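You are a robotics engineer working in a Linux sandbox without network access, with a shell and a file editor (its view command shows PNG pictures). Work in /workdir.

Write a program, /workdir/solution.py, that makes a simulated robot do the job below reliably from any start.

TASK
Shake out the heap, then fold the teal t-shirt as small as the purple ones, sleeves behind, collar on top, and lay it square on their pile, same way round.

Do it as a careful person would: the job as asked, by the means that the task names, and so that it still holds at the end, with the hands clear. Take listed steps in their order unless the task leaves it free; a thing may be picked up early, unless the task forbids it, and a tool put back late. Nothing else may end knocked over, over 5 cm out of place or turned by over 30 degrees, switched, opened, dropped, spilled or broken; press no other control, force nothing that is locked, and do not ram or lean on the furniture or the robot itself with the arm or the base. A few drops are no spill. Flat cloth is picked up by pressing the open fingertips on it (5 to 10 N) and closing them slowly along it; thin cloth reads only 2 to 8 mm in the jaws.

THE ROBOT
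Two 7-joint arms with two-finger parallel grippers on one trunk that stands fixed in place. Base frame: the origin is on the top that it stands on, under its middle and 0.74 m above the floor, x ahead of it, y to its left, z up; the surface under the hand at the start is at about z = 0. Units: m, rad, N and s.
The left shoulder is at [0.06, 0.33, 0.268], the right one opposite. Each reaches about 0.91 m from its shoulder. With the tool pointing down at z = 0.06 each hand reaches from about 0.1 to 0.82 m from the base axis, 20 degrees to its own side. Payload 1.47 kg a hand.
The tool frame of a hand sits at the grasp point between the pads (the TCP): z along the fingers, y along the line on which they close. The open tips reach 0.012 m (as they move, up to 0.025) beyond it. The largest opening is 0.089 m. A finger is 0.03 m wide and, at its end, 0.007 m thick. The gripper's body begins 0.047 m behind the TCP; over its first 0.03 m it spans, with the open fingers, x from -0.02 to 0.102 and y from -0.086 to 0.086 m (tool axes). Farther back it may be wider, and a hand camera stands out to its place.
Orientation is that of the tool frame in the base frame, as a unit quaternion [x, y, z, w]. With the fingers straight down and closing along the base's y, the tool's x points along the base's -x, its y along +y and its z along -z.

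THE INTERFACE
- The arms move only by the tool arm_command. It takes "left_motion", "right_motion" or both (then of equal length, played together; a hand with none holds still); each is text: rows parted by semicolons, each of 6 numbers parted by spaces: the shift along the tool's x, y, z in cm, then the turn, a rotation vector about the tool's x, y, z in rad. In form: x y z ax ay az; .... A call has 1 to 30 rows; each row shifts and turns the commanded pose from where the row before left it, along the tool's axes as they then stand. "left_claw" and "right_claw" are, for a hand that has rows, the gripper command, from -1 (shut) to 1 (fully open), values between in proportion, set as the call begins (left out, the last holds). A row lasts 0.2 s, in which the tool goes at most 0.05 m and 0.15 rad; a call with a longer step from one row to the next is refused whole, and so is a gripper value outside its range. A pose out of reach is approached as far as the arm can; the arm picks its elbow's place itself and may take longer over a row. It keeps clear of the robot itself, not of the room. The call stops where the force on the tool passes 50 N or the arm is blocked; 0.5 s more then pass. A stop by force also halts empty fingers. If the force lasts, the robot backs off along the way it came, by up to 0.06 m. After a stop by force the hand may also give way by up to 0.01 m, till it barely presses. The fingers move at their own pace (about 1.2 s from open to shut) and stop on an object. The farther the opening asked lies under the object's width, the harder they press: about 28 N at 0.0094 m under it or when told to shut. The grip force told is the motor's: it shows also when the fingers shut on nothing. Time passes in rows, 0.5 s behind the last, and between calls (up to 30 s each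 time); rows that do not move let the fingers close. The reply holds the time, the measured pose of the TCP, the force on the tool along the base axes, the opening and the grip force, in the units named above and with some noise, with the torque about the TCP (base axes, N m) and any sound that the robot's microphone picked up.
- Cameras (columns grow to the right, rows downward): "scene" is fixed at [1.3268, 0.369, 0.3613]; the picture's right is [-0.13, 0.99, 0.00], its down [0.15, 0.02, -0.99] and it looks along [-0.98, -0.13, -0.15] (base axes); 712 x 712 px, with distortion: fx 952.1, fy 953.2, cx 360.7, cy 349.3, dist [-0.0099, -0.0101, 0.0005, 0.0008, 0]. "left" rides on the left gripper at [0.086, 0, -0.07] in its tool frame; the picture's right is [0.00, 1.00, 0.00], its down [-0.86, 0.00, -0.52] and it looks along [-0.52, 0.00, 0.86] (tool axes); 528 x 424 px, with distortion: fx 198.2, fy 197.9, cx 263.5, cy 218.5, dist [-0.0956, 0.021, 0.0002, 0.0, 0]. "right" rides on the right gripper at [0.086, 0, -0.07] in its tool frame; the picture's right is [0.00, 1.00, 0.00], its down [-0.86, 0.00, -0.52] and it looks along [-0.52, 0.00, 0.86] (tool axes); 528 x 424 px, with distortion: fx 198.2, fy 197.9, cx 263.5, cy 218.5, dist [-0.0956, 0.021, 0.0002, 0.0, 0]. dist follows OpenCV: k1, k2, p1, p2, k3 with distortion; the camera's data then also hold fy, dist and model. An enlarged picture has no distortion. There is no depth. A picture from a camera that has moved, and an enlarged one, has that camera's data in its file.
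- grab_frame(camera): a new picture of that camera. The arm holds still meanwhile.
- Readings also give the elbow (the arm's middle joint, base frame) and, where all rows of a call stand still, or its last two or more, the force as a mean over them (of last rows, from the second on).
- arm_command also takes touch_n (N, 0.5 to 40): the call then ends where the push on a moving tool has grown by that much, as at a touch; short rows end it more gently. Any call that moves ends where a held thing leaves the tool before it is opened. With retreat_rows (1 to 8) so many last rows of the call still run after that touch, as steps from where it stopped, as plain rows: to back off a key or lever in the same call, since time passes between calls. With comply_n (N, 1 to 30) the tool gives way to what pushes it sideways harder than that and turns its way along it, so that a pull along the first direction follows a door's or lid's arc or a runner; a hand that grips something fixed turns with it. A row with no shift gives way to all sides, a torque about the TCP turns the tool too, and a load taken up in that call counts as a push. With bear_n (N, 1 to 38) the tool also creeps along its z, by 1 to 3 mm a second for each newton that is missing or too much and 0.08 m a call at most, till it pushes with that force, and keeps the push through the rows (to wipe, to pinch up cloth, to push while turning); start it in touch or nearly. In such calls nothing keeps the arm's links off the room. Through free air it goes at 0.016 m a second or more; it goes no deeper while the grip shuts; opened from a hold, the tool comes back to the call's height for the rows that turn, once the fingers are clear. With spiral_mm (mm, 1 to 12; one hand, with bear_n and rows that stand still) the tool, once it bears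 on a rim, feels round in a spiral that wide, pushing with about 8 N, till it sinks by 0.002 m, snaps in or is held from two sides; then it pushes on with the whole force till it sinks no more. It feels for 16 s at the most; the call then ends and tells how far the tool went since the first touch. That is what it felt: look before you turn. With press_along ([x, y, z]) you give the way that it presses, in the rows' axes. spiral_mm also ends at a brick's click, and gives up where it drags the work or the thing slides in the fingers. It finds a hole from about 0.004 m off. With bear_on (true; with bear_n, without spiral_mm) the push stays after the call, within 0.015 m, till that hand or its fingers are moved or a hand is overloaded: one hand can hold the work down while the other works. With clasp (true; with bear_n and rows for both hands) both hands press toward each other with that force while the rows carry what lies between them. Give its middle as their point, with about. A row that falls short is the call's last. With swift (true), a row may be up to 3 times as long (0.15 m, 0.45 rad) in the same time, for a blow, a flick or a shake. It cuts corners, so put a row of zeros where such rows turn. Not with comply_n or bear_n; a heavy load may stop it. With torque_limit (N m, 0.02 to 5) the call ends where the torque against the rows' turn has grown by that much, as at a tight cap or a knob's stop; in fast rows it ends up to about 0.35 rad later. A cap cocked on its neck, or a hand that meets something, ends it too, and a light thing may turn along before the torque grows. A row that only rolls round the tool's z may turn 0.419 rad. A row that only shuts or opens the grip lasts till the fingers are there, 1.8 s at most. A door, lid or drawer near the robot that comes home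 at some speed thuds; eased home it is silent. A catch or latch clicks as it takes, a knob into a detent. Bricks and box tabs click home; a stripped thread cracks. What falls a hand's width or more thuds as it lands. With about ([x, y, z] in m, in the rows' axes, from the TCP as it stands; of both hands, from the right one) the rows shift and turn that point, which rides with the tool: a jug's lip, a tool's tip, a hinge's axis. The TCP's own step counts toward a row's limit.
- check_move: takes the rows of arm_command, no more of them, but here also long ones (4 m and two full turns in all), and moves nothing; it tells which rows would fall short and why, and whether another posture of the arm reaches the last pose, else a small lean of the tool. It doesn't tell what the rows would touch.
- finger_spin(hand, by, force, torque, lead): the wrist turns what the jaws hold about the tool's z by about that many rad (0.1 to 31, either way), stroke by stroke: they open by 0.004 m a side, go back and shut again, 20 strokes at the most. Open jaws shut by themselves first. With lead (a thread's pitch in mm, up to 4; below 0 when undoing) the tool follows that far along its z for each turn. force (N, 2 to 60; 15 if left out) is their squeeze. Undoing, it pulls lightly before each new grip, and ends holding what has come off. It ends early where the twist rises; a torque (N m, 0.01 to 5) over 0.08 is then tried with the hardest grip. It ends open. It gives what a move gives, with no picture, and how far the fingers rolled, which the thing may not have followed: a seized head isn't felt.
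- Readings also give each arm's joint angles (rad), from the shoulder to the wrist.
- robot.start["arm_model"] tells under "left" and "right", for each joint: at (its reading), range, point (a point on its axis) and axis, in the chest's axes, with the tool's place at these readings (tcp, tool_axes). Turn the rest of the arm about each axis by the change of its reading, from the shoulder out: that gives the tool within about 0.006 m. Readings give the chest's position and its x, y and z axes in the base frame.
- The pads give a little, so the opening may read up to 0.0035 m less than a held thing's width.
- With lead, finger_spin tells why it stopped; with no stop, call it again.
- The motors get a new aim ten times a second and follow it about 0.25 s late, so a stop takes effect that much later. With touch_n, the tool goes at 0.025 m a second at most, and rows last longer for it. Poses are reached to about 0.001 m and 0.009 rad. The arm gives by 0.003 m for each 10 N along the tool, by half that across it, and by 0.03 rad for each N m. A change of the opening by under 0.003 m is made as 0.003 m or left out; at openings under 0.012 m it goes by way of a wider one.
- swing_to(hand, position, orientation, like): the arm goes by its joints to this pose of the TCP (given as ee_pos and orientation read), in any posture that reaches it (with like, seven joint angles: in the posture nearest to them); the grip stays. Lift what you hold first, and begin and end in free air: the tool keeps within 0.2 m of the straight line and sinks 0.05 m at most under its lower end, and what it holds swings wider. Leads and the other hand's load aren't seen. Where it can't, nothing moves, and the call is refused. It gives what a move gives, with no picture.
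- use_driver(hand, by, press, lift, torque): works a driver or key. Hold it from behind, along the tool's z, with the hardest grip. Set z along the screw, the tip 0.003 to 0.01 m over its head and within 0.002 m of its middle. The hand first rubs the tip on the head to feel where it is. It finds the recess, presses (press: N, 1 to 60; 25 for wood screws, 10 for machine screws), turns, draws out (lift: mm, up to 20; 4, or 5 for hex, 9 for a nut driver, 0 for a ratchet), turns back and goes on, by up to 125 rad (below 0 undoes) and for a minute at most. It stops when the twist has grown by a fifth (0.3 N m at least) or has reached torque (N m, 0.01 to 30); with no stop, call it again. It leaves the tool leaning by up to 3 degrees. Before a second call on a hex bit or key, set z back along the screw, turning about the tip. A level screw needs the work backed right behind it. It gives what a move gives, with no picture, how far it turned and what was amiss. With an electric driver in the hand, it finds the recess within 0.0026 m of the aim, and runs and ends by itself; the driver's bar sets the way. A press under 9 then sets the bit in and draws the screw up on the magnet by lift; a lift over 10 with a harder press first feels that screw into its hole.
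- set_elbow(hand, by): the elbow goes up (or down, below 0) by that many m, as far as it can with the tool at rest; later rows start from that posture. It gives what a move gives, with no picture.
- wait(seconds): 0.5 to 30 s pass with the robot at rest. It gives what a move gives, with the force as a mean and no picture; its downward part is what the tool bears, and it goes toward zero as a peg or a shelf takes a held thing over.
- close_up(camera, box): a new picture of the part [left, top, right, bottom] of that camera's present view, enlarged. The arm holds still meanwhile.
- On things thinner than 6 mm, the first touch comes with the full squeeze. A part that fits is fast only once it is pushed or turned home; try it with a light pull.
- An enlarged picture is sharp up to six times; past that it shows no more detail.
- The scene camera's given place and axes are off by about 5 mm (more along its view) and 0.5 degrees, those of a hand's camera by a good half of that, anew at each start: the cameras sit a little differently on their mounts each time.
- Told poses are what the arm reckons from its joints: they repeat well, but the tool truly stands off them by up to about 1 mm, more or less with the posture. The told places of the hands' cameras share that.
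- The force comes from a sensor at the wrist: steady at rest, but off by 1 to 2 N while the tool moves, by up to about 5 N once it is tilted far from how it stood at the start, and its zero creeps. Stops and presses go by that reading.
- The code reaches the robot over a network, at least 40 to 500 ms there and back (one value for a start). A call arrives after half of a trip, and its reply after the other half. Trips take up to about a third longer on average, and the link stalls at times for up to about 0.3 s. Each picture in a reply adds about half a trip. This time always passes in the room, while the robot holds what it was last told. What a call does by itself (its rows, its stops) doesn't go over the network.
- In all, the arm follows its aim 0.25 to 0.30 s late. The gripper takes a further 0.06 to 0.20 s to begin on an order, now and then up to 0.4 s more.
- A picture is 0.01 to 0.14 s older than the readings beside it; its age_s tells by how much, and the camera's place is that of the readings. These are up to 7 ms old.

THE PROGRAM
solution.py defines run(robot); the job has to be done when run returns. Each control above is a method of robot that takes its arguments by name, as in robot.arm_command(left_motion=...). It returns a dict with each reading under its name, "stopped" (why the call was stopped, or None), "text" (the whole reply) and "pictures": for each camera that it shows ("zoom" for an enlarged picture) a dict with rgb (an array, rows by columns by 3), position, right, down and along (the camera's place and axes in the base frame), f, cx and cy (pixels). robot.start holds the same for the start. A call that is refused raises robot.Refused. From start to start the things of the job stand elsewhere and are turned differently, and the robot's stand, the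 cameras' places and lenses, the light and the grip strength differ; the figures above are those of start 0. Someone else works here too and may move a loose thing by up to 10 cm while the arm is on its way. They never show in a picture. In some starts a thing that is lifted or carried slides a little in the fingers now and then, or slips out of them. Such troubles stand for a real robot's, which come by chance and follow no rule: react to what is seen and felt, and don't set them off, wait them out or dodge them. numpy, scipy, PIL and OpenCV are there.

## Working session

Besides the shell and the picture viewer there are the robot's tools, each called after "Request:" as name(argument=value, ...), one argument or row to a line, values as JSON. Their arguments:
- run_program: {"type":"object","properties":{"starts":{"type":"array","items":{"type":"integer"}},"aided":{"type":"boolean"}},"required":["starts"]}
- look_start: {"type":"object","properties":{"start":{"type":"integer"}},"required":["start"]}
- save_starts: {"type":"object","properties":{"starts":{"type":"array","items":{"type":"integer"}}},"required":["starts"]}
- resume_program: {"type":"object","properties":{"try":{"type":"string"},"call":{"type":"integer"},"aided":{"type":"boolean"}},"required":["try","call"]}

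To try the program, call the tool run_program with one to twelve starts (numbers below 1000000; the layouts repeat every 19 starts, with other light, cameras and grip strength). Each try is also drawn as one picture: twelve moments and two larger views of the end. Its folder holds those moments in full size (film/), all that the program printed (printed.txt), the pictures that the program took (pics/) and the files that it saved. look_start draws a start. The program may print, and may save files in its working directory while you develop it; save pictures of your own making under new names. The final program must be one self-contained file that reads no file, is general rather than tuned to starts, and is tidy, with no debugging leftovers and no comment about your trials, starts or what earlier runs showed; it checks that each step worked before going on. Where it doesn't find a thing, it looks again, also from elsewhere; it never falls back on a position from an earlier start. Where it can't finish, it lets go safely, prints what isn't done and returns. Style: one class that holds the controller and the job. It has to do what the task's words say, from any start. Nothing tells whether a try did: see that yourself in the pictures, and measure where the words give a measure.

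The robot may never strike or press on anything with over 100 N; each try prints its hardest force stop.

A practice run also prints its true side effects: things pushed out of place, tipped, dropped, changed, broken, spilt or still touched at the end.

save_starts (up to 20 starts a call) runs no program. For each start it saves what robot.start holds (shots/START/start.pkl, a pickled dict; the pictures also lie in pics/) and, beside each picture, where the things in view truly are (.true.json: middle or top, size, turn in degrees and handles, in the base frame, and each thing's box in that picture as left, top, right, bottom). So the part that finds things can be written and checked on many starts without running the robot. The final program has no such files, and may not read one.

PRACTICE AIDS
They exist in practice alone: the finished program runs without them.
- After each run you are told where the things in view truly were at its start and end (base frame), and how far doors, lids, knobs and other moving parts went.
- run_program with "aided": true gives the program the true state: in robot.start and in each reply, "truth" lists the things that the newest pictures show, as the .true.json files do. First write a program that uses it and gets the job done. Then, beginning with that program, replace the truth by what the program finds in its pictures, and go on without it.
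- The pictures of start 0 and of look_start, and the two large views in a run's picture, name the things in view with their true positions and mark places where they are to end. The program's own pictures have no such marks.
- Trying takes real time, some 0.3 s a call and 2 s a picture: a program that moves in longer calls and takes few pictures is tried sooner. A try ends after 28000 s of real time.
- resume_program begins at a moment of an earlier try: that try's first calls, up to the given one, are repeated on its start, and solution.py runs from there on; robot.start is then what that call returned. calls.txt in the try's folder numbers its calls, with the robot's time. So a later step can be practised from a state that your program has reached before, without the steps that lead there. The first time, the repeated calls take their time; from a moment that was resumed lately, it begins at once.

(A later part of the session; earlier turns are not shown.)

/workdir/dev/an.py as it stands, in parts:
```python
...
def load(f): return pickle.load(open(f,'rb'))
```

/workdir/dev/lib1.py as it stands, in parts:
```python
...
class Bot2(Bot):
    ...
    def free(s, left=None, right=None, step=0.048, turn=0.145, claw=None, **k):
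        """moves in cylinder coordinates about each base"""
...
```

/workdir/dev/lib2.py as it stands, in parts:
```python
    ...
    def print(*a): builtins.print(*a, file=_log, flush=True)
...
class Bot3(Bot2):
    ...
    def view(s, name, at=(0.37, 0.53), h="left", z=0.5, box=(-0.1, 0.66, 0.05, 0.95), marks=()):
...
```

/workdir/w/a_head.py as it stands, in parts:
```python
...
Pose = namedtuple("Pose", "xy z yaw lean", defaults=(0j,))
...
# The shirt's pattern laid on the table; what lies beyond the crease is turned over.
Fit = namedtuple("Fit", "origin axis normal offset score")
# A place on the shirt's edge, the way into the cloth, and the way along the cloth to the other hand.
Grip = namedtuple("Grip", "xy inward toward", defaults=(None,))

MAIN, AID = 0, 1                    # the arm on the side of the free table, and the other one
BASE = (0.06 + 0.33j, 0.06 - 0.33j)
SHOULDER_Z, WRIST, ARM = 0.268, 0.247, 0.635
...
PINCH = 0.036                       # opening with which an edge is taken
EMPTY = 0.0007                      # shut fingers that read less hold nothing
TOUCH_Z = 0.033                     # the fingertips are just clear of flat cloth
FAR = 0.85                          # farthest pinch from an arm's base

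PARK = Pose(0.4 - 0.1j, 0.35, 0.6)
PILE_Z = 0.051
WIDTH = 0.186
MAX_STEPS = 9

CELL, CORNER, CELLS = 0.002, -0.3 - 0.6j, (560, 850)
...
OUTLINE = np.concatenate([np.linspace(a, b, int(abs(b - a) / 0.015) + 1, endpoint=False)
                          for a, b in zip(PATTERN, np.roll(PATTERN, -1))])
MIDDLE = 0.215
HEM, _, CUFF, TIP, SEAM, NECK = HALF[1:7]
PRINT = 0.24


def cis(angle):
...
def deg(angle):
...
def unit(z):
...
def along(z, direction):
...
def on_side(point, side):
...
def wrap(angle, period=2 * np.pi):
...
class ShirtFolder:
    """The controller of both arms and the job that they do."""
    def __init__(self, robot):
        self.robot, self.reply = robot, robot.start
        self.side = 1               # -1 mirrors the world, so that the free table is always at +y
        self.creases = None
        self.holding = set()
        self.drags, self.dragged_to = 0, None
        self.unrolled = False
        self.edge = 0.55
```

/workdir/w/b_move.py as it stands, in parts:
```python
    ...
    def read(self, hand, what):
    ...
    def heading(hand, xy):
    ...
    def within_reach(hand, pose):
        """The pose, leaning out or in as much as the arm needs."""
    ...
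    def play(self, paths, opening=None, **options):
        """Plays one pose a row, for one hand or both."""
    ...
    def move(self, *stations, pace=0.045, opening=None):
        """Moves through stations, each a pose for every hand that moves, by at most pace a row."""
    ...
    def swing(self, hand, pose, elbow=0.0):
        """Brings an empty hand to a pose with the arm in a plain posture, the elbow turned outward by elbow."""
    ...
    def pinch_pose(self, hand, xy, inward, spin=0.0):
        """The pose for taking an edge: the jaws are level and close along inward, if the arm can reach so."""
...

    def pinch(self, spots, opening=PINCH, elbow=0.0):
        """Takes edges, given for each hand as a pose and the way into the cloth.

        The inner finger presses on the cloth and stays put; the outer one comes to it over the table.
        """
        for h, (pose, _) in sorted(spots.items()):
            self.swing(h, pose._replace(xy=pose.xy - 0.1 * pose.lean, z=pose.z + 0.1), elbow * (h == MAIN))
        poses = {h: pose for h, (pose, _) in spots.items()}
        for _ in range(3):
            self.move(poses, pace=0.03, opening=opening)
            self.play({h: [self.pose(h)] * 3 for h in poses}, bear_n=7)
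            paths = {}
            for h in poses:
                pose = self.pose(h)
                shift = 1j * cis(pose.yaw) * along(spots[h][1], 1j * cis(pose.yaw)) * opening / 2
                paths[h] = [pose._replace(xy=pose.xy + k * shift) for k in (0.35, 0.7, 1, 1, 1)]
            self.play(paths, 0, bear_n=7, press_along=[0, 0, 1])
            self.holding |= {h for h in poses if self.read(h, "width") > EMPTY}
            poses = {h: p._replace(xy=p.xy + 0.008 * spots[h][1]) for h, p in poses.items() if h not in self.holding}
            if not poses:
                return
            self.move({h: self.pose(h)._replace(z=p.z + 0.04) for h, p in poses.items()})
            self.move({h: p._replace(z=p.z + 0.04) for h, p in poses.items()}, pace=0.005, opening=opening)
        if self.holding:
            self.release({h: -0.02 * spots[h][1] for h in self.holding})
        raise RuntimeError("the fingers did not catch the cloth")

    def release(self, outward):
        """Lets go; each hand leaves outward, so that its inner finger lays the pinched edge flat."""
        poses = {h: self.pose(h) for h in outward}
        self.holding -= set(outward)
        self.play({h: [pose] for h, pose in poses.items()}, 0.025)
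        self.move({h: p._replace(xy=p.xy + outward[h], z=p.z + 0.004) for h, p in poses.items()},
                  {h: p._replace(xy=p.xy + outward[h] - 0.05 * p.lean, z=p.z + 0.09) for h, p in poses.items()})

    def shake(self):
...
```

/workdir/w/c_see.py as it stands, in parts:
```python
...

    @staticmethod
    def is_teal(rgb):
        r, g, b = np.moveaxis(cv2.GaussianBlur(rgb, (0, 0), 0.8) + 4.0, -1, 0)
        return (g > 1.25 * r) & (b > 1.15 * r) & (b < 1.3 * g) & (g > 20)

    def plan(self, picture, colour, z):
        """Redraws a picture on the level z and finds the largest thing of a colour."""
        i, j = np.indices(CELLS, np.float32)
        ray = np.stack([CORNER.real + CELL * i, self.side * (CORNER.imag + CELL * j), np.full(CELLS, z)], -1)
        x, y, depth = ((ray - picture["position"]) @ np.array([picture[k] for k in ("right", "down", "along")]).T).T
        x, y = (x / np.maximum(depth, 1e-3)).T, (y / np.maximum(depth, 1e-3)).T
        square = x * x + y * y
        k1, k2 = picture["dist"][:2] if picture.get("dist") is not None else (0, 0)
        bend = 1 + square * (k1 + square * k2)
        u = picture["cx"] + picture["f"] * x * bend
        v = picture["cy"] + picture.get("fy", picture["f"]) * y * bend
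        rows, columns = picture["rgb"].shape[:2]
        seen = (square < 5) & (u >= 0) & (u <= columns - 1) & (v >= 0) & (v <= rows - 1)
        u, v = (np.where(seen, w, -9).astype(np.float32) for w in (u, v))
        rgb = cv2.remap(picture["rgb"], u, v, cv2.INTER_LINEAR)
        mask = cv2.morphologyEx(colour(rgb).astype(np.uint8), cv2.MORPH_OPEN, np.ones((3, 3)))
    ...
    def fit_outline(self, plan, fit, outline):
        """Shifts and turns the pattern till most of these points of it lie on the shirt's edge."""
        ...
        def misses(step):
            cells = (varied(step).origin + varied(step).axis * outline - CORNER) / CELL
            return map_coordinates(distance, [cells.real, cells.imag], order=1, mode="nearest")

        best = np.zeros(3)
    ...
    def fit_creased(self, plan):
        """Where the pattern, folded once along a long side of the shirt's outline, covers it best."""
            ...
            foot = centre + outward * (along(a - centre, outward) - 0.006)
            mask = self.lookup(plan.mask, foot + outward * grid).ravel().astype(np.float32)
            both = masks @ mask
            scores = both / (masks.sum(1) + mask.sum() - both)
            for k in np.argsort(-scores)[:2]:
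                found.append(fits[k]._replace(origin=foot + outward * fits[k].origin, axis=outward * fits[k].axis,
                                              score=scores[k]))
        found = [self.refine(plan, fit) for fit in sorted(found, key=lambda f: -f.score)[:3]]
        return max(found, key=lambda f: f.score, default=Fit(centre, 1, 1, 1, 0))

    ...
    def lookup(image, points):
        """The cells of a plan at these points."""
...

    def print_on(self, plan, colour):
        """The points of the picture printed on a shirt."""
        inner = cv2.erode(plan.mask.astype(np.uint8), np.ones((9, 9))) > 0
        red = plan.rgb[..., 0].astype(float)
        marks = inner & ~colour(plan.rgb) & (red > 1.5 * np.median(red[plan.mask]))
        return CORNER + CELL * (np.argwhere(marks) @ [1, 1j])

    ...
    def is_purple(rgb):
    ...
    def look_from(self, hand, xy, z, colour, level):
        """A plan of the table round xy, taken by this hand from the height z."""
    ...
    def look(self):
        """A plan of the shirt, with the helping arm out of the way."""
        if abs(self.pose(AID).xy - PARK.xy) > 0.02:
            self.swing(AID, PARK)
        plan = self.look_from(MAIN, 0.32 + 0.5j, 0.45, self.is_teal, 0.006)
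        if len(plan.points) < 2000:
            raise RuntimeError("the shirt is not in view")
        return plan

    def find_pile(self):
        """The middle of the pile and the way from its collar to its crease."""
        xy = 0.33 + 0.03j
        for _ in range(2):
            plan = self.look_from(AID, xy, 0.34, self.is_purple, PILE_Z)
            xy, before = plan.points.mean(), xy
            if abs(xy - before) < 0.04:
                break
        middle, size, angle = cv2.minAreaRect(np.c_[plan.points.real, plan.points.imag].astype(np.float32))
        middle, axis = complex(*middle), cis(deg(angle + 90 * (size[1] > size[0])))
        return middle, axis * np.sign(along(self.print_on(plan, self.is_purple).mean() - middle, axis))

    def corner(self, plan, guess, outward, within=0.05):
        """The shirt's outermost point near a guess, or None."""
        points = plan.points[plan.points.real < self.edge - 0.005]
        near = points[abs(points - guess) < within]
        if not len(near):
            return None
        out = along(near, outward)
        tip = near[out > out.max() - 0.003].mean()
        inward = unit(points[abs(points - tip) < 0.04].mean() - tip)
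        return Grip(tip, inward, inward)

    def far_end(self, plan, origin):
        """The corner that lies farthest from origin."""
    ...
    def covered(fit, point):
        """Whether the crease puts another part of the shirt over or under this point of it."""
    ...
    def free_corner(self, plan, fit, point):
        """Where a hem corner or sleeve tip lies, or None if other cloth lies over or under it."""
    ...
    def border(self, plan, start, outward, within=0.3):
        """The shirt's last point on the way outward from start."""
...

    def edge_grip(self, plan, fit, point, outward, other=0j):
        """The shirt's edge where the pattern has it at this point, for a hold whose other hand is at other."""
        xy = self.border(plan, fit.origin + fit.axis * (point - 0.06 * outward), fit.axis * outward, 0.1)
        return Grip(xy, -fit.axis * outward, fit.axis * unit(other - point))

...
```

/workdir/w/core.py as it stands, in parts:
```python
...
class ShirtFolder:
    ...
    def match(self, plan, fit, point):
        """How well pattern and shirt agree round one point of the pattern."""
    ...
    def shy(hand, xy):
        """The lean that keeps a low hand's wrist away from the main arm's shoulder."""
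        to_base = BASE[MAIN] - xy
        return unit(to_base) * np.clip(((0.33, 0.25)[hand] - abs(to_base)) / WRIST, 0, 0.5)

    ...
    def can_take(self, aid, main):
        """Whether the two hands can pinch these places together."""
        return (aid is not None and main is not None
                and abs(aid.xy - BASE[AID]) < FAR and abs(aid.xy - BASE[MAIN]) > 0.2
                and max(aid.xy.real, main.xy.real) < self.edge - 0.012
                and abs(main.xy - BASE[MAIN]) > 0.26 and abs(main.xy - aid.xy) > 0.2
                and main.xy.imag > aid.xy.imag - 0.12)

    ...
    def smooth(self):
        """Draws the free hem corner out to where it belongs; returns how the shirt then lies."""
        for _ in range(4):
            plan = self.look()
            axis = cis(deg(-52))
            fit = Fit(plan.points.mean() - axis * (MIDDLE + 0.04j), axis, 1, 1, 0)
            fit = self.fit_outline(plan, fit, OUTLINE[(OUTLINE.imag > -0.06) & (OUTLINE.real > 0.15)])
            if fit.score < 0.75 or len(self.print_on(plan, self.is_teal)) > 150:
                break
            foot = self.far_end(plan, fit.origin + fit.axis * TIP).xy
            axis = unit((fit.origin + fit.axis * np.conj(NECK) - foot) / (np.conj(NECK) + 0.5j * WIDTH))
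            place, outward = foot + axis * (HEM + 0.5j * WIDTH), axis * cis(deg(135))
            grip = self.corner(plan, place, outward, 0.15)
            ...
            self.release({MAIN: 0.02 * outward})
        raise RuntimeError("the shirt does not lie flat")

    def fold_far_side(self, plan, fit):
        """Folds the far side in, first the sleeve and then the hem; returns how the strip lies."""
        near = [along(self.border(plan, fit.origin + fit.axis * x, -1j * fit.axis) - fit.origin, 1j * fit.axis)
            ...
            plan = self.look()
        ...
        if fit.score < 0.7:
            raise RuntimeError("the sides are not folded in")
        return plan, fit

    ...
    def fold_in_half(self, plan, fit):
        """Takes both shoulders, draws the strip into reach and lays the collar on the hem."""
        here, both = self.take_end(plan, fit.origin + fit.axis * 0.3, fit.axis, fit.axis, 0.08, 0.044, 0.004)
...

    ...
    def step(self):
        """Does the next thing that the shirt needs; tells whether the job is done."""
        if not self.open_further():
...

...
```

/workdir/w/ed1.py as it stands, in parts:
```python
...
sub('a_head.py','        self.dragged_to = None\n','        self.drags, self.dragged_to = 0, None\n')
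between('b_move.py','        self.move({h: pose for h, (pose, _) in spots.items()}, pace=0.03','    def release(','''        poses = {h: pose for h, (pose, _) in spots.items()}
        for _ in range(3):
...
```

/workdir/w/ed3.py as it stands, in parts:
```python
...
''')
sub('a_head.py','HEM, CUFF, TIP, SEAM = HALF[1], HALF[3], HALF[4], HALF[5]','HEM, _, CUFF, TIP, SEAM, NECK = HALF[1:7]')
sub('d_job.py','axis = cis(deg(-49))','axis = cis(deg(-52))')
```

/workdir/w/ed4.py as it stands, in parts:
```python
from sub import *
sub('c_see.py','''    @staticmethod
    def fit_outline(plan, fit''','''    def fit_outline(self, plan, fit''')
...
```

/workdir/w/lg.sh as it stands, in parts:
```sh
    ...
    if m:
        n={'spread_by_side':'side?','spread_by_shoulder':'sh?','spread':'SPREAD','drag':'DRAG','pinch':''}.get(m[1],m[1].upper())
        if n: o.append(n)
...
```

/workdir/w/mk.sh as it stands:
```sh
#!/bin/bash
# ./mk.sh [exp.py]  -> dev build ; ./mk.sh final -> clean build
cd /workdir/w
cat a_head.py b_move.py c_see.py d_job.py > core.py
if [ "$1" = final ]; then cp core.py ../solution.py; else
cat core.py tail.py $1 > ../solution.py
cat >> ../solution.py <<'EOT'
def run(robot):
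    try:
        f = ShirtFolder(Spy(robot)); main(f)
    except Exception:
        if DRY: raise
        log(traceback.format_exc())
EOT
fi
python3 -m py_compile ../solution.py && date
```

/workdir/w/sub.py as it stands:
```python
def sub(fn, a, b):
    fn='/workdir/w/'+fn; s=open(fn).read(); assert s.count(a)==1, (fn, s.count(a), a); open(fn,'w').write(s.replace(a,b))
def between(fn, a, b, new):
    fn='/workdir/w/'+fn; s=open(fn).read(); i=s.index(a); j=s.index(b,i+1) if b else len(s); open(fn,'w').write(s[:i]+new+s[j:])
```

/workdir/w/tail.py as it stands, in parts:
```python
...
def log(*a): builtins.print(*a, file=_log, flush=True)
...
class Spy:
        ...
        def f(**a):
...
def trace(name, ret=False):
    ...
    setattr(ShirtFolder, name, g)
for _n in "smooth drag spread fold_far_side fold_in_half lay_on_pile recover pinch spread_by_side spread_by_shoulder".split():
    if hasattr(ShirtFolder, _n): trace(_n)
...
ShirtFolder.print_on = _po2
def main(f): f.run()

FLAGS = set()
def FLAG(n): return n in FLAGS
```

View /workdir/tmp/a.jpg

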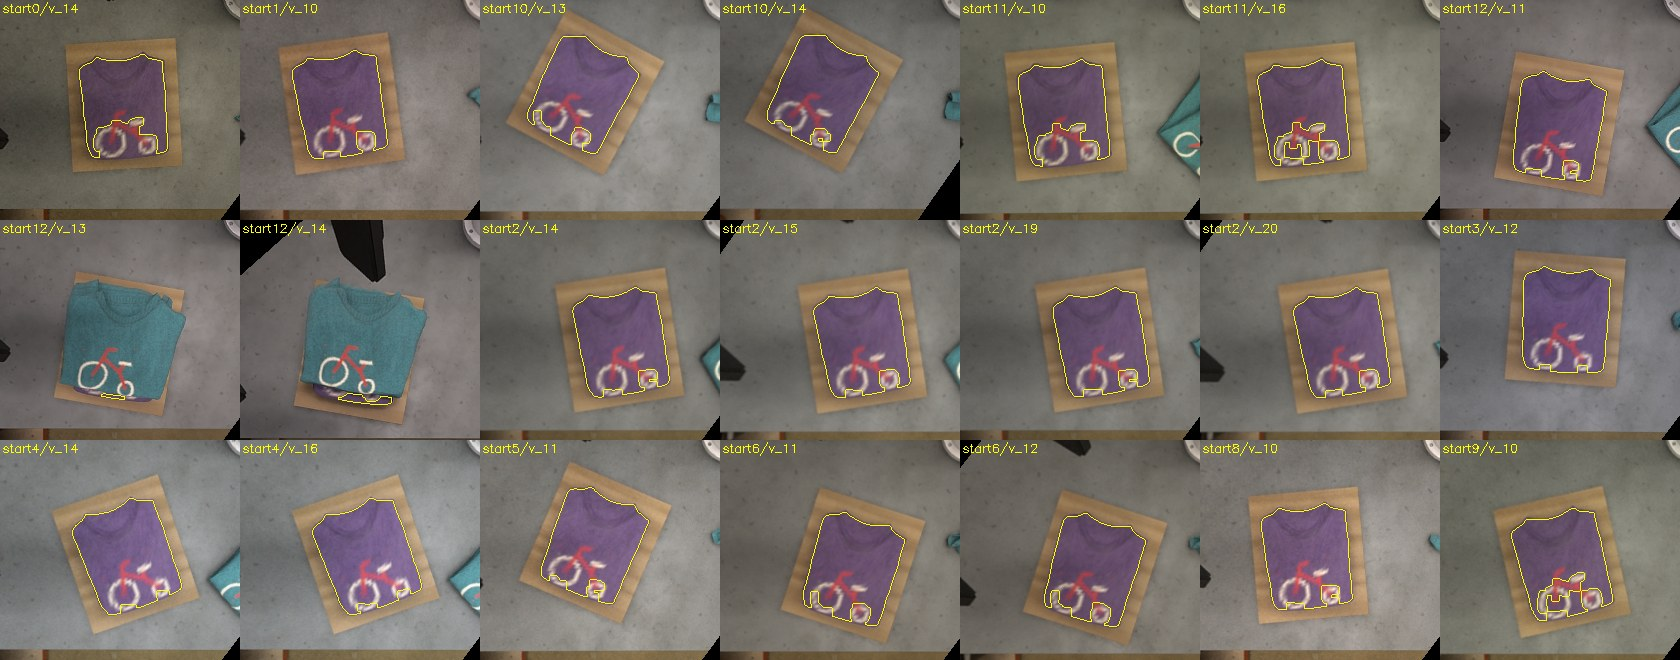

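```bash
cd /workdir/w; python3 - <<'E'
from sub import *
# ---------------- head
sub('a_head.py','''# A place on the shirt's edge, the way into the cloth, and the way along the cloth to the other hand.
Grip = namedtuple("Grip", "xy inward toward", defaults=(None,))''','''# A place on the shirt's edge, and the way from there into the cloth.
Grip = namedtuple("Grip", "xy inward")''')
sub('a_head.py','''Fit = namedtuple("Fit", "origin axis normal offset score")''','''Fit = namedtuple("Fit", "origin axis normal offset score", defaults=(1, 1, 0))''')
sub('a_head.py','''WIDTH = 0.186
MAX_STEPS = 9''','''WIDTH = 0.18
MAX_STEPS = 9''')
sub('a_head.py','''PRINT = 0.24
''','''SHOULDER = SEAM + (NECK - SEAM) * 0.58
FAR_TOP = OUTLINE[(OUTLINE.real > 0.2) & (OUTLINE.imag > -0.06)]
FAR_FOOT = OUTLINE[(OUTLINE.real < 0.1) & (OUTLINE.imag > 0.04)]
''')
sub('a_head.py','''        self.drags, self.dragged_to = 0, None
        self.unrolled = False
''','''        self.last = None            # what was last done to open the shirt
        self.dragged_to = None
''')
# ---------------- move
between('b_move.py','    def pinch(self','    def release(','''    def nip(self, hand, inward, opening):
        """Presses the inner finger on an edge and brings the outer one to it; tells whether they hold cloth."""
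        down = Rotation.from_quat(self.read(hand, "orientation")).inv().apply([0, 0, -1]).tolist()
        self.play({hand: [self.pose(hand)] * 3}, bear_n=7, press_along=down)
        pose = self.pose(hand)
        shift = 1j * cis(pose.yaw) * along(inward, 1j * cis(pose.yaw)) * opening / 2
        self.play({hand: [pose._replace(xy=pose.xy + k * shift) for k in (0.35, 0.7, 1, 1, 1)]}, 0,
                  bear_n=7, press_along=down)
        return self.read(hand, "width") > EMPTY

    def pinch(self, spots, opening=PINCH, elbow=0.0):
        """Takes edges, given for each hand as a pose and the way into the cloth; a miss is tried again deeper."""
        for h, (pose, _) in sorted(spots.items()):
            self.swing(h, pose._replace(xy=pose.xy - 0.1 * pose.lean, z=pose.z + 0.1), elbow * (h == MAIN))
        self.move({h: pose for h, (pose, _) in spots.items()}, pace=0.03, opening=opening)
        for h, (pose, inward) in spots.items():
            for deeper in (0.008, 0.016, None):
                if self.nip(h, inward, opening):
                    self.holding.add(h)
                    break
                self.play({h: [self.pose(h)]}, opening)
                if deeper is None:
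                    raise RuntimeError("the fingers did not catch the cloth")
                again = pose._replace(xy=pose.xy + deeper * inward)
                self.move({h: self.pose(h)._replace(z=pose.z + 0.04)}, {h: again._replace(z=pose.z + 0.04)},
                          {h: again}, pace=0.03)

''')
# ---------------- see
sub('c_see.py','''            return map_coordinates(distance, [cells.real, cells.imag], order=1, mode="nearest")
''','''            miss = map_coordinates(distance, [cells.real, cells.imag], order=1, mode="nearest")
            return np.where((CORNER + CELL * cells).real > self.edge, np.minimum(miss, 0.01), miss)
''')
between('c_see.py','    def print_on(','    @staticmethod\n    def is_purple','''    def shows_print(self, plan):
        """Whether the picture printed on the shirt's front is in view."""
        inner = cv2.erode(plan.mask.astype(np.uint8), np.ones((9, 9))) > 0
        red = plan.rgb[..., 0].astype(float)
        return np.count_nonzero(inner & ~self.is_teal(plan.rgb) & (red > 1.5 * np.median(red[plan.mask])))

''')
between('c_see.py','    def find_pile(','    def corner(','''    @staticmethod
    def rectangle(points):
        """The middle, the long axis, the length and the width of the least rectangle round these points."""
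        middle, size, angle = cv2.minAreaRect(np.c_[points.real, points.imag].astype(np.float32))
        return complex(*middle), cis(deg(angle + 90 * (size[1] > size[0]))), max(size), min(size)

    def find_pile(self):
        """The middle of the pile and the way from its collar to its crease, where the print is."""
        xy = 0.33 + 0.03j
        for _ in range(2):
            plan = self.look_from(AID, xy, 0.34, self.is_purple, PILE_Z)
            xy, before = plan.points.mean(), xy
            if abs(xy - before) < 0.06:
                break
        middle, axis, *_ = self.rectangle(plan.points)
        inner = np.add.outer(np.linspace(-0.085, 0.085, 40), 1j * np.linspace(-0.07, 0.07, 30))
        printed = ~self.lookup(self.is_purple(plan.rgb), middle + axis * inner)
        return middle, axis * np.sign(inner[printed].real.sum())

''')
sub('c_see.py','''        inward = unit(points[abs(points - tip) < 0.04].mean() - tip)
        return Grip(tip, inward, inward)''','''        return Grip(tip, unit(points[abs(points - tip) < 0.04].mean() - tip))''')
between('c_see.py','    def edge_grip(',None,'''    def edge_grip(self, plan, fit, point, outward):
        """The shirt's edge where the pattern has it at this point."""
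        xy = self.border(plan, fit.origin + fit.axis * (point - 0.06 * outward), fit.axis * outward, 0.1)
        return Grip(xy, -fit.axis * outward)

''')
sub('c_see.py','Fit(centre, 1, 1, 1, 0)','Fit(centre, 1)')
E
cat > d_job.py <<'E'
    # ---------------------------------------------------------------- opening the heap

    def trail(self, hand):
        """Lifts the shirt that one hand holds, shakes it and trails it over the table, so that it lies at length."""
        way = (((0.4 + 0.62j, 0.56, 40), (0.38 + 0.78j, 0.52, 50), (0.37 + 0.57j, 0.22, 30), (0.36 + 0.39j, 0.08, 10),
                (0.35 + 0.3j, 0.04, 0)),
               ((0.42 + 0.3j, 0.56, 50), (0.36 + 0.42j, 0.4, 60), (0.35 + 0.3j, 0.08, 60)))[hand]
        top, *down = ({hand: Pose(xy, z, deg(yaw))} for xy, z, yaw in way)
        start = self.pose(hand)
        self.move({hand: start._replace(z=np.clip(start.z + 0.12, 0.15, 0.5))}, top, pace=0.075)
        self.shake()
        self.move(*down, pace=0.06)
        self.last, self.dragged_to = "drag", self.pose(hand).xy
        self.release({hand: -0.025j})

    def drag(self, grip):
        self.pinch({MAIN: (self.pinch_pose(MAIN, *grip), grip.inward)})
        self.trail(MAIN)

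    def spread(self, grips, span, end, angle):
        """Lifts the shirt with both hands, shakes it out and lays it down while the hands come in.

        The helping hand ends at end, with the main hand span away in the direction angle.
        """
        up = np.pi / 2
        line = up + wrap(np.angle(grips[MAIN].xy - grips[AID].xy) - up)
        twist = {h: 0.6 * wrap(line + np.pi * (h == MAIN) - np.angle(grip.inward)) for h, grip in grips.items()}
        spin = {h: (line - angle - twist[h]) / 2 - deg(30) * (h == AID) for h in grips}
        self.pinch({h: (self.pinch_pose(h, *grip, spin[h]), grip.inward) for h, grip in grips.items()})
        start = {h: self.pose(h) for h in grips}
        gap = abs(start[MAIN].xy - start[AID].xy)

        def both(xy, z, direction, width=span):
            places = {AID: xy, MAIN: xy + width * cis(direction)}
            yaws = {h: start[h].yaw + twist[h] + direction - line for h in places}
            yaws[AID] = np.clip(yaws[AID], deg(-70), deg(105))
            yaws[MAIN] = np.clip(yaws[MAIN], deg(-95), deg(165))
            return {h: Pose(places[h], z, yaws[h], self.shy(h, places[h])) for h in places}

        hang = 0.48 + 0.3j - 0.5j * span
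        self.move({h: Pose(pose.xy + 0.04 * (pose.xy.real < 0.4), 0.12, pose.yaw) for h, pose in start.items()},
                  both((start[AID].xy + hang) / 2 + 0.05, 0.3, (line + up) / 2, min(gap, span)),
                  both(hang, 0.52, up), pace=0.075)
        self.shake()
        if self.last == "crease" and FLAG("air"):
            far, z, first, sag = 0.6 + 0.32j, 0.29, up + 0.65 * (angle - up), 1.2
            self.move(both(far, 0.38, first), both(far, z, first), pace=0.075)
        else:
            far, z, first, sag = 0.645 + 0.25j, 0.11, up, 3
            self.move(both(0.64 + 0.22j, 0.38, up), both(far, z, up), pace=0.075)
        bend = end + 0.26 * cis(angle - up)
        self.move(*(both((1 - k) ** 2 * far + 2 * k * (1 - k) * bend + k * k * end, 0.036 + (z - 0.036) * (1 - k) ** sag,
                         first + (angle - first) * min(k / 0.75, 1)) for k in (0.25, 0.5, 0.75, 1)))
        self.release({AID: -0.02 * cis(angle), MAIN: 0.02 * cis(angle)})

    @staticmethod
    def shy(hand, xy):
        """The lean that keeps a low hand's wrist away from the main arm's shoulder."""
        to_base = BASE[MAIN] - xy
        return unit(to_base) * np.clip(((0.33, 0.25)[hand] - abs(to_base)) / WRIST, 0, 0.5)

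    def can_take(self, aid, main):
        """Whether the two hands can pinch these places together."""
        return (aid is not None and main is not None
                and abs(aid.xy - BASE[AID]) < FAR and abs(aid.xy - BASE[MAIN]) > 0.2
                and max(aid.xy.real, main.xy.real) < self.edge - 0.012
                and abs(main.xy - BASE[MAIN]) > 0.26 and abs(main.xy - aid.xy) > 0.2
                and main.xy.imag > aid.xy.imag - 0.12)

    def spread_by_side(self, plan, fit, side):
        """Spreads the shirt by a sleeve and the hem corner below it, if both lie free."""
        tip, corner = (self.free_corner(plan, fit, on_side(point, side)) for point in (TIP, HEM))
        if tip is None or self.covered(fit, on_side(HEM, side)):
            return False
        for height in (0.02, 0.045, 0.07):
            point = on_side(HEM + height, side)
            flat = along(point - MIDDLE, fit.normal) < fit.offset - 0.045
            hem = self.edge_grip(plan, fit, point, 1j * side) if flat else corner
            if self.can_take(tip, hem):
                self.last = "side"
                self.spread({AID: tip, MAIN: hem}, abs(TIP - HEM - height) - 0.005, 0.17 + 0.255j, deg(112))
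                return True
        return False

    def spread_by_ends(self, near, far, span, kind):
        """Spreads the shirt by two opposite corners, if the hands can take them."""
        if not self.can_take(near, far):
            return False
        self.last = kind
        self.spread({AID: near, MAIN: far}, span, 0.3 + 0.3j, deg(117))
        return True

    def open_further(self):
        """One step from a heap toward a shirt that lies open; tells whether it is there."""
        plan = self.look()
        last, self.last = self.last, None
        if last == "drag":
            far = self.far_end(plan, self.dragged_to)
            near = self.far_end(plan, far.xy)
            length = abs(far.xy - near.xy)
            if length < 0.4 or not self.spread_by_ends(near, far, min(length - 0.01, 0.48), "ends"):
                self.drag(far)
            return False
        fit = self.fit_creased(plan)
        if last and fit.score > 0.85:
            if any(self.spread_by_side(plan, fit, side) for side in (1, -1)):
                return True
            tips = [self.free_corner(plan, fit, on_side(TIP, side)) for side in (1, -1)]
            if last != "sleeves" and any(self.spread_by_ends(*tips[::k], 0.46, "sleeves") for k in (1, -1)):
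                return False
            tips = [tip for tip in tips if tip and abs(tip.xy - BASE[MAIN]) > 0.27]
            if tips:
                self.drag(min(tips, key=lambda tip: tip.xy.imag))
                return False
        clear = plan._replace(points=plan.points[abs(plan.points - BASE[MAIN]) > 0.27])
        self.drag(self.far_end(clear, plan.points.mean()))
        return False

    # ---------------------------------------------------------------- folding

    def smooth(self, near, tolerance):
        """Draws the far hem corner out to where it belongs; near is the near edge of the pattern as it lies.

        Returns a plan, and how the pattern lies round the collar and round that corner.
        """
        for _ in range(4):
            plan = self.look()
            axis = cis(deg(-57))
            top = Fit(plan.points.mean() - axis * (MIDDLE + 0.6 * (HEM + 1j * near)), axis)
            top = self.fit_outline(plan, top, FAR_TOP)
            foot = self.corner(plan, top.origin + top.axis * 1j * near, top.axis * cis(deg(225)), 0.15)
            if top.score < 0.75 or foot is None:
                break
            axis = unit((top.origin + top.axis * np.conj(NECK) - foot.xy) / (np.conj(NECK) - 1j * near))
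            place, outward = foot.xy + axis * (HEM - 1j * near), axis * cis(deg(135))
            grip = self.corner(plan, place, outward, 0.15)
            if grip is None:
                break
            hem = self.fit_outline(plan, Fit(grip.xy - axis * HEM, axis), FAR_FOOT)
            if abs(grip.xy - place) < tolerance and hem.score > 0.8:
                return plan, top, hem
            self.pinch({MAIN: (self.pinch_pose(MAIN, *grip), grip.inward)})
            start = self.pose(MAIN)
            end = start._replace(xy=place - 0.01 * outward, z=0.036, yaw=start.yaw + np.angle(-outward / grip.inward))
            self.move({MAIN: start._replace(z=0.06)}, {MAIN: end._replace(z=0.06)}, {MAIN: end}, pace=0.03)
            self.release({MAIN: 0.02 * outward})
        raise RuntimeError("the shirt does not lie flat")

    def near_edge(self, plan, fit, height):
        """Where the shirt's near edge is, across the pattern, at this height over the hem."""
        return along(self.border(plan, fit.origin + fit.axis * height, -1j * fit.axis) - fit.origin, 1j * fit.axis)

    def fold_first_side(self):
        """Lifts the shirt by the line of a side fold, so that this side hangs down behind it.

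        The shirt comes down turned over, with the fold toward the robot; this is repeated till it lies on its face.
        """
        plan, top, hem = self.smooth(-HEM.imag, 0.06)
        face_up = self.shows_print(plan) > 150
        for _ in range(5):
            grips = {AID: self.edge_grip(plan, top, SHOULDER, 1),
                     MAIN: self.edge_grip(plan, hem, 1j * SHOULDER.imag, -1)}
            if not self.can_take(grips[AID], grips[MAIN]):
                break
            self.last = "crease"
            end, angle = (0.33 + 0.32j, deg(128)) if face_up else (0.26 + 0.28j, deg(118))
            self.spread(grips, SHOULDER.real - PINCH, end, angle)
            face_up = not face_up
            plan, top, hem = self.smooth(-WIDTH / 2, 0.06 if face_up else 0.02)
            near = self.near_edge(plan, top, 0.36), self.near_edge(plan, hem, 0.05)
            if not face_up and max(abs(y + WIDTH / 2) for y in near) < 0.025:
                return plan, top, hem
        raise RuntimeError("the first side is not folded straight")

    def arc(self, end, twist):
        """Carries the held edge over to end, low enough not to pull on the cloth that stays."""
        start = self.pose(MAIN)
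        turns = np.linspace(0, np.pi, 9)[1:]
        self.move(*({MAIN: Pose(start.xy + k * (end - start.xy), start.z + k * (0.036 - start.z) + rise,
                                start.yaw + k * twist)} for k, rise in
                    zip((1 - np.cos(turns)) / 2, (0.4 * abs(end - start.xy) + 0.01) * np.sin(turns))))

    def fold_second_side(self, plan, top, hem):
        """Folds the far side in, first the sleeve and then the hem; returns how the strip lies."""
        near = self.near_edge(plan, top, 0.36), self.near_edge(plan, hem, 0.05)
        foot = hem.origin + hem.axis * 1j * near[1]
        axis = unit(top.origin + top.axis * complex(0.36, near[0]) - foot)
        strip = Fit(foot + 0.5j * WIDTH * axis, axis)
        cuff = np.linspace(TIP, CUFF, 11)[2:-1]
        cuff = cuff[min(np.count_nonzero((top.origin + top.axis * cuff).real > self.edge - 0.015), len(cuff) - 1)]
        for fit, point, outward in ((top, cuff, -1j * unit(CUFF - TIP)), (hem, HEM + 0.02, 1j)):
            grip = self.edge_grip(plan, fit, point, outward)
            self.pinch({MAIN: (self.pinch_pose(MAIN, *grip, deg(-20)), grip.inward)})
            held = (fit.origin + fit.axis * (point - outward * PINCH / 2) - strip.origin) / axis
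            self.arc(strip.origin + axis * (np.conj(held) + 1j * (WIDTH + 0.004)), np.angle(-np.conj(outward) / outward))
            self.release({MAIN: 0.025 * axis * np.conj(outward)})
            plan = self.look()
        strip = self.fit_outline(plan, strip, OUTLINE.real + 1j * np.clip(OUTLINE.imag, -WIDTH / 2, WIDTH / 2))
        if strip.score < 0.7:
            raise RuntimeError("the sides are not folded in")
        return plan, strip

    def take_end(self, plan, middle, axis, half):
        """Pinches the end of the folded shirt that axis points to, with both hands side by side.

        Returns the point of the middle line between the hands, and a maker of poses that carry this point.
        """
        spots = {}
        for h, side in ((AID, -1), (MAIN, 1)):
            xy = self.border(plan, middle + 1j * side * half * axis, axis) - 0.004 * axis
            yaw = self.heading(h, xy) + wrap(np.angle(1j * axis) - self.heading(h, xy))
            lean = deg(APART[h]) * 1j * axis
            radial = self.within_reach(h, Pose(xy, TOUCH_Z, yaw, lean)).lean - lean
            spots[h] = Pose(xy, TOUCH_Z, yaw, lean + 1.3 * abs(radial) * 1j * axis), -axis
        self.pinch(spots, 0.044, 0.5)
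        start = {h: self.pose(h) for h in spots}
        here = middle + axis * np.mean([along(pose.xy - middle, axis) for pose in start.values()])

        def both(xy, z, direction=axis, lean=0.0):
            places = {h: xy + (pose.xy - here) * direction / axis for h, pose in start.items()}
            return {h: Pose(place, z, min(start[h].yaw + np.angle(direction / axis), self.heading(h, place) + deg(160)),
                            direction * (lean + deg(APART[h]) * 1j)) for h, place in places.items()}

        return here, both

    def fold_in_half(self, plan, strip):
        """Takes both shoulders, draws the strip into reach and lays the collar on the hem."""
        axis = strip.axis
        here, both = self.take_end(plan, strip.origin + axis * 0.3, axis, 0.075)
        length = along(here - strip.origin, axis)
        pull = (self.edge - 0.015 - (strip.origin + axis * (MIDDLE + 0.5j * WIDTH)).real) / axis.real
        hem, end = here + (pull - length) * axis, NECK.real + 0.005 - length
        self.move(both(here + 0.02 * axis, 0.07), both(here + (pull - 0.02) * axis, 0.11))
        way = (((0.3, 0.11), (0.2, 0.1), (0.12, 0.085), (end + 0.015, 0.065), (end, 0.045)) if FLAG("low") else
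               ((0.29, 0.18), (0.19, 0.19), (0.11, 0.15), (end + 0.02, 0.09), (end, 0.045)))
        self.move(*(both(hem + forward * axis, z) for forward, z in way))
        self.release({h: -0.03 * axis for h in (AID, MAIN)})

    def lay_on_pile(self, toward_crease):
        """Takes the folded shirt by its crease and draws it onto the pile."""
        pile, way = self.find_pile()
        plan = self.look()
        middle, axis, *_ = self.rectangle(plan.points)
        axis = toward_crease * cis(wrap(np.angle(axis / toward_crease), np.pi / 2))
        here, both = self.take_end(plan, middle, axis, 0.07)
        self.move(both(here - 0.02 * axis, 0.1), both(here - 0.08 * axis, 0.22),
                  both(here - 0.1 * axis, 0.33), both(pile + 0.02 * way, 0.33, way))
        self.move(both(pile - 0.1 * way, 0.32, way), both(pile - 0.1 * way, 0.26, way))
        self.move(*(both(pile + forward * way, PILE_Z + z, way, lean) for forward, z, lean in
                    ((-0.04, 0.17, 0), (0.02, 0.115, -0.15), (0.07, 0.07, -0.3), (0.105, 0.04, -0.4))))
        self.release({h: 0.025 * way for h in (AID, MAIN)})

    # ---------------------------------------------------------------- the job

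    def recover(self):
        """Frees both hands; cloth that hangs from one of them is first laid down on the table."""
        hanging = [h for h in sorted(self.holding) if self.read(h, "width") > EMPTY and self.pose(h).z > 0.05]
        self.holding, self.last = set(hanging[:1]), None
        for hand in {AID, MAIN} - self.holding:
            with suppress(RuntimeError, self.robot.Refused):
                self.release({hand: 0j})
                if hanging:
                    self.swing(hand, PARK[hand])
        for hand in hanging[:1]:
            try:
                self.trail(hand)
            except (RuntimeError, self.robot.Refused):
                with suppress(RuntimeError, self.robot.Refused):
                    self.release({hand: 0j})

    def step(self):
        """Does the next thing that the shirt needs; tells whether the job is done."""
        if not self.open_further():
            return False
        plan, strip = self.fold_second_side(*self.fold_first_side())
        self.fold_in_half(plan, strip)
        self.lay_on_pile(strip.axis)
        return True

    def run(self):
        for _ in range(MAX_STEPS):
            try:
                if self.step():
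                    break
            except (RuntimeError, self.robot.Refused):
                self.recover()
        self.swing(MAIN, PARK[MAIN])
        self.find_pile()


def run(robot):
    ShirtFolder(robot).run()
E
python3 - <<'E'
from sub import *
sub('a_head.py','PARK = Pose(0.4 - 0.1j, 0.35, 0.6)','''PARK = (Pose(0.25 + 0.75j, 0.35, 1.1), Pose(0.4 - 0.1j, 0.35, 0.6))
APART = (-12, 8)                    # degrees by which hands that work side by side lean apart''')
sub('c_see.py','''PARK.xy) > 0.02:
            self.swing(AID, PARK)''','''PARK[AID].xy) > 0.02:
            self.swing(AID, PARK[AID])''')
between('tail.py','for _n in "smooth','def main(f)','''for _n in "smooth drag trail spread fold_first_side fold_second_side fold_in_half lay_on_pile recover pinch".split():
    if hasattr(ShirtFolder, _n): trace(_n)
for _n in "fit_creased fit_outline find_pile near_edge shows_print".split(): trace(_n, True)
''')
E
grep -n "lean = -side\|(-8, 12)" old018/d_job.py
```

```text
193:            lean = -side * deg((8, 12)[h]) * 1j * axis
202:                            direction * (lean + deg((-8, 12)[h]) * 1j)) for h, place in places.items()}
```

```bash
cd /workdir/w; python3 - <<'E'
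from sub import *
sub('a_head.py','APART = (-12, 8) ','APART = (-8, 12) ')
s=open('lg.sh').read()
s=s.replace("""m=re.match(r'= (print|match) (\\S+)',l)
    if m: o.append(m[1][0]+m[2][:4]); continue""","""m=re.match(r'= (shows_print|near_edge) (\\S+)',l)
    if m: o.append({'s':'p','n':'n'}[m[1][0]]+m[2][:6]); continue""")
s=s.replace("""'spread':'SPREAD','drag':'DRAG','pinch':''}.get(m[1],m[1].upper())""","""'spread':'SPREAD','drag':'DRAG','pinch':'','trail':'','smooth':'sm'}.get(m[1],m[1].upper())""")
open('lg.sh','w').write(s)
E
cat > x1.py <<'E'
def main(f):
    k = int(f.robot.start["left_ee_pos"][0] * 1e4 + f.robot.start["pictures"]["scene"]["position"][1] * 1e4)
    if k % 2: FLAGS.add("air")
    if k // 2 % 2: FLAGS.add("low")
    log("FLAGS", FLAGS)
    f.run()
E
python3 - <<'E'
import pickle
for i in range(19):
    s=pickle.load(open('/workdir/shots/%d/start.pkl'%i,'rb')); k=int(s["left_ee_pos"][0]*1e4+s["pictures"]["scene"]["position"][1]*1e4); print(i,k%2,k//2%2,end=' | ')
E
./mk.sh x1.py; cd ..
R=runs/018_start2
python3 w/fake.py 1 $R/v_01.pkl $R/v_02.pkl $R/v_06.pkl $R/v_11.pkl $R/v_11.pkl $R/v_11.pkl $R/v_12.pkl $R/v_13.pkl $R/v_14.pkl runs/018_start12/v_12.pkl 2>&1 | cut -c1-190 | grep -v "^  #" | head -90
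```

```text
0 1 0 | 1 1 0 | 2 1 0 | 3 1 1 | 4 0 1 | 5 0 0 | 6 1 0 | 7 1 0 | 8 0 1 | 9 1 1 | 10 0 1 | 11 0 1 | 12 1 0 | 13 0 1 | 14 0 1 | 15 0 0 | 16 0 1 | 17 1 0 | 18 0 0 | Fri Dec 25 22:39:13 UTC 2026
FLAGS {'air'}
= fit_creased Fit(O=(0.294,0.533) th=-41 n=91 off=0.001 sc=0.587)
> drag [G((0.407,0.330) in136)] 
> pinch [{0:[(0.407,0.330,0.033 y46 l0@0) (-0.722,0.691)]}] 
> trail [0] 
> spread [{1:G((0.336,0.288) in74) 0:G((0.427,0.735) in-113)} 0.447 (0.300,0.300) 2.042] 
> pinch [{1:[(0.336,0.288,0.033 y-16 l3@-16) (0.278,0.961)] 0:[(0.427,0.735,0.033 y-23 l0@0) (-0.388,-0.922)]}] 
= fit_creased Fit(O=(0.533,0.588) th=-165 n=2 off=0.103 sc=0.917)
> spread [{1:G((0.281,0.281) in83) 0:G((0.529,0.424) in105)} 0.274 (0.170,0.255) 1.955] 
> pinch [{1:[(0.281,0.281,0.033 y-7 l0@0) (0.121,0.993)] 0:[(0.529,0.424,0.033 y15 l0@0) (-0.251,0.968)]}] 
> fold_first_side [] 
> smooth [-0.158 0.060] 
= fit_outline Fit(O=(0.179,0.703) th=-60 n=0 off=1.000 sc=1.000)
= fit_outline Fit(O=(0.150,0.695) th=-55 n=0 off=1.000 sc=1.000)
> pinch [{0:[(0.280,0.772,0.033 y-13 l0@0) (-0.227,-0.974)]}] 
= fit_outline Fit(O=(0.179,0.703) th=-60 n=0 off=1.000 sc=1.000)
= fit_outline Fit(O=(0.150,0.695) th=-55 n=0 off=1.000 sc=1.000)
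> pinch [{0:[(0.280,0.772,0.033 y-13 l0@0) (-0.227,-0.974)]}] 
= fit_outline Fit(O=(0.179,0.703) th=-60 n=0 off=1.000 sc=1.000)
= fit_outline Fit(O=(0.150,0.695) th=-55 n=0 off=1.000 sc=1.000)
> pinch [{0:[(0.280,0.772,0.033 y-13 l0@0) (-0.227,-0.974)]}] 
= fit_outline Fit(O=(0.060,0.604) th=-41 n=0 off=1.000 sc=0.415)
! smooth failed: the shirt does not lie flat
! fold_first_side failed: the shirt does not lie flat
> recover [] 
= fit_creased Fit(O=(0.341,0.321) th=129 n=88 off=0.008 sc=0.858)
> drag [G((0.082,0.655) in-19)] 
> pinch [{0:[(0.082,0.655,0.033 y71 l0@0) (0.945,-0.326)]}] 
> trail [0] 
> drag [G((0.309,0.455) in-69)] 
> pinch [{0:[(0.309,0.455,0.033 y21 l0@0) (0.364,-0.932)]}] 
> trail [0] 
> drag [G((0.416,0.495) in-106)] 
> pinch [{0:[(0.416,0.495,0.033 y-16 l0@0) (-0.270,-0.963)]}] 
> trail [0] 
out of pictures
```

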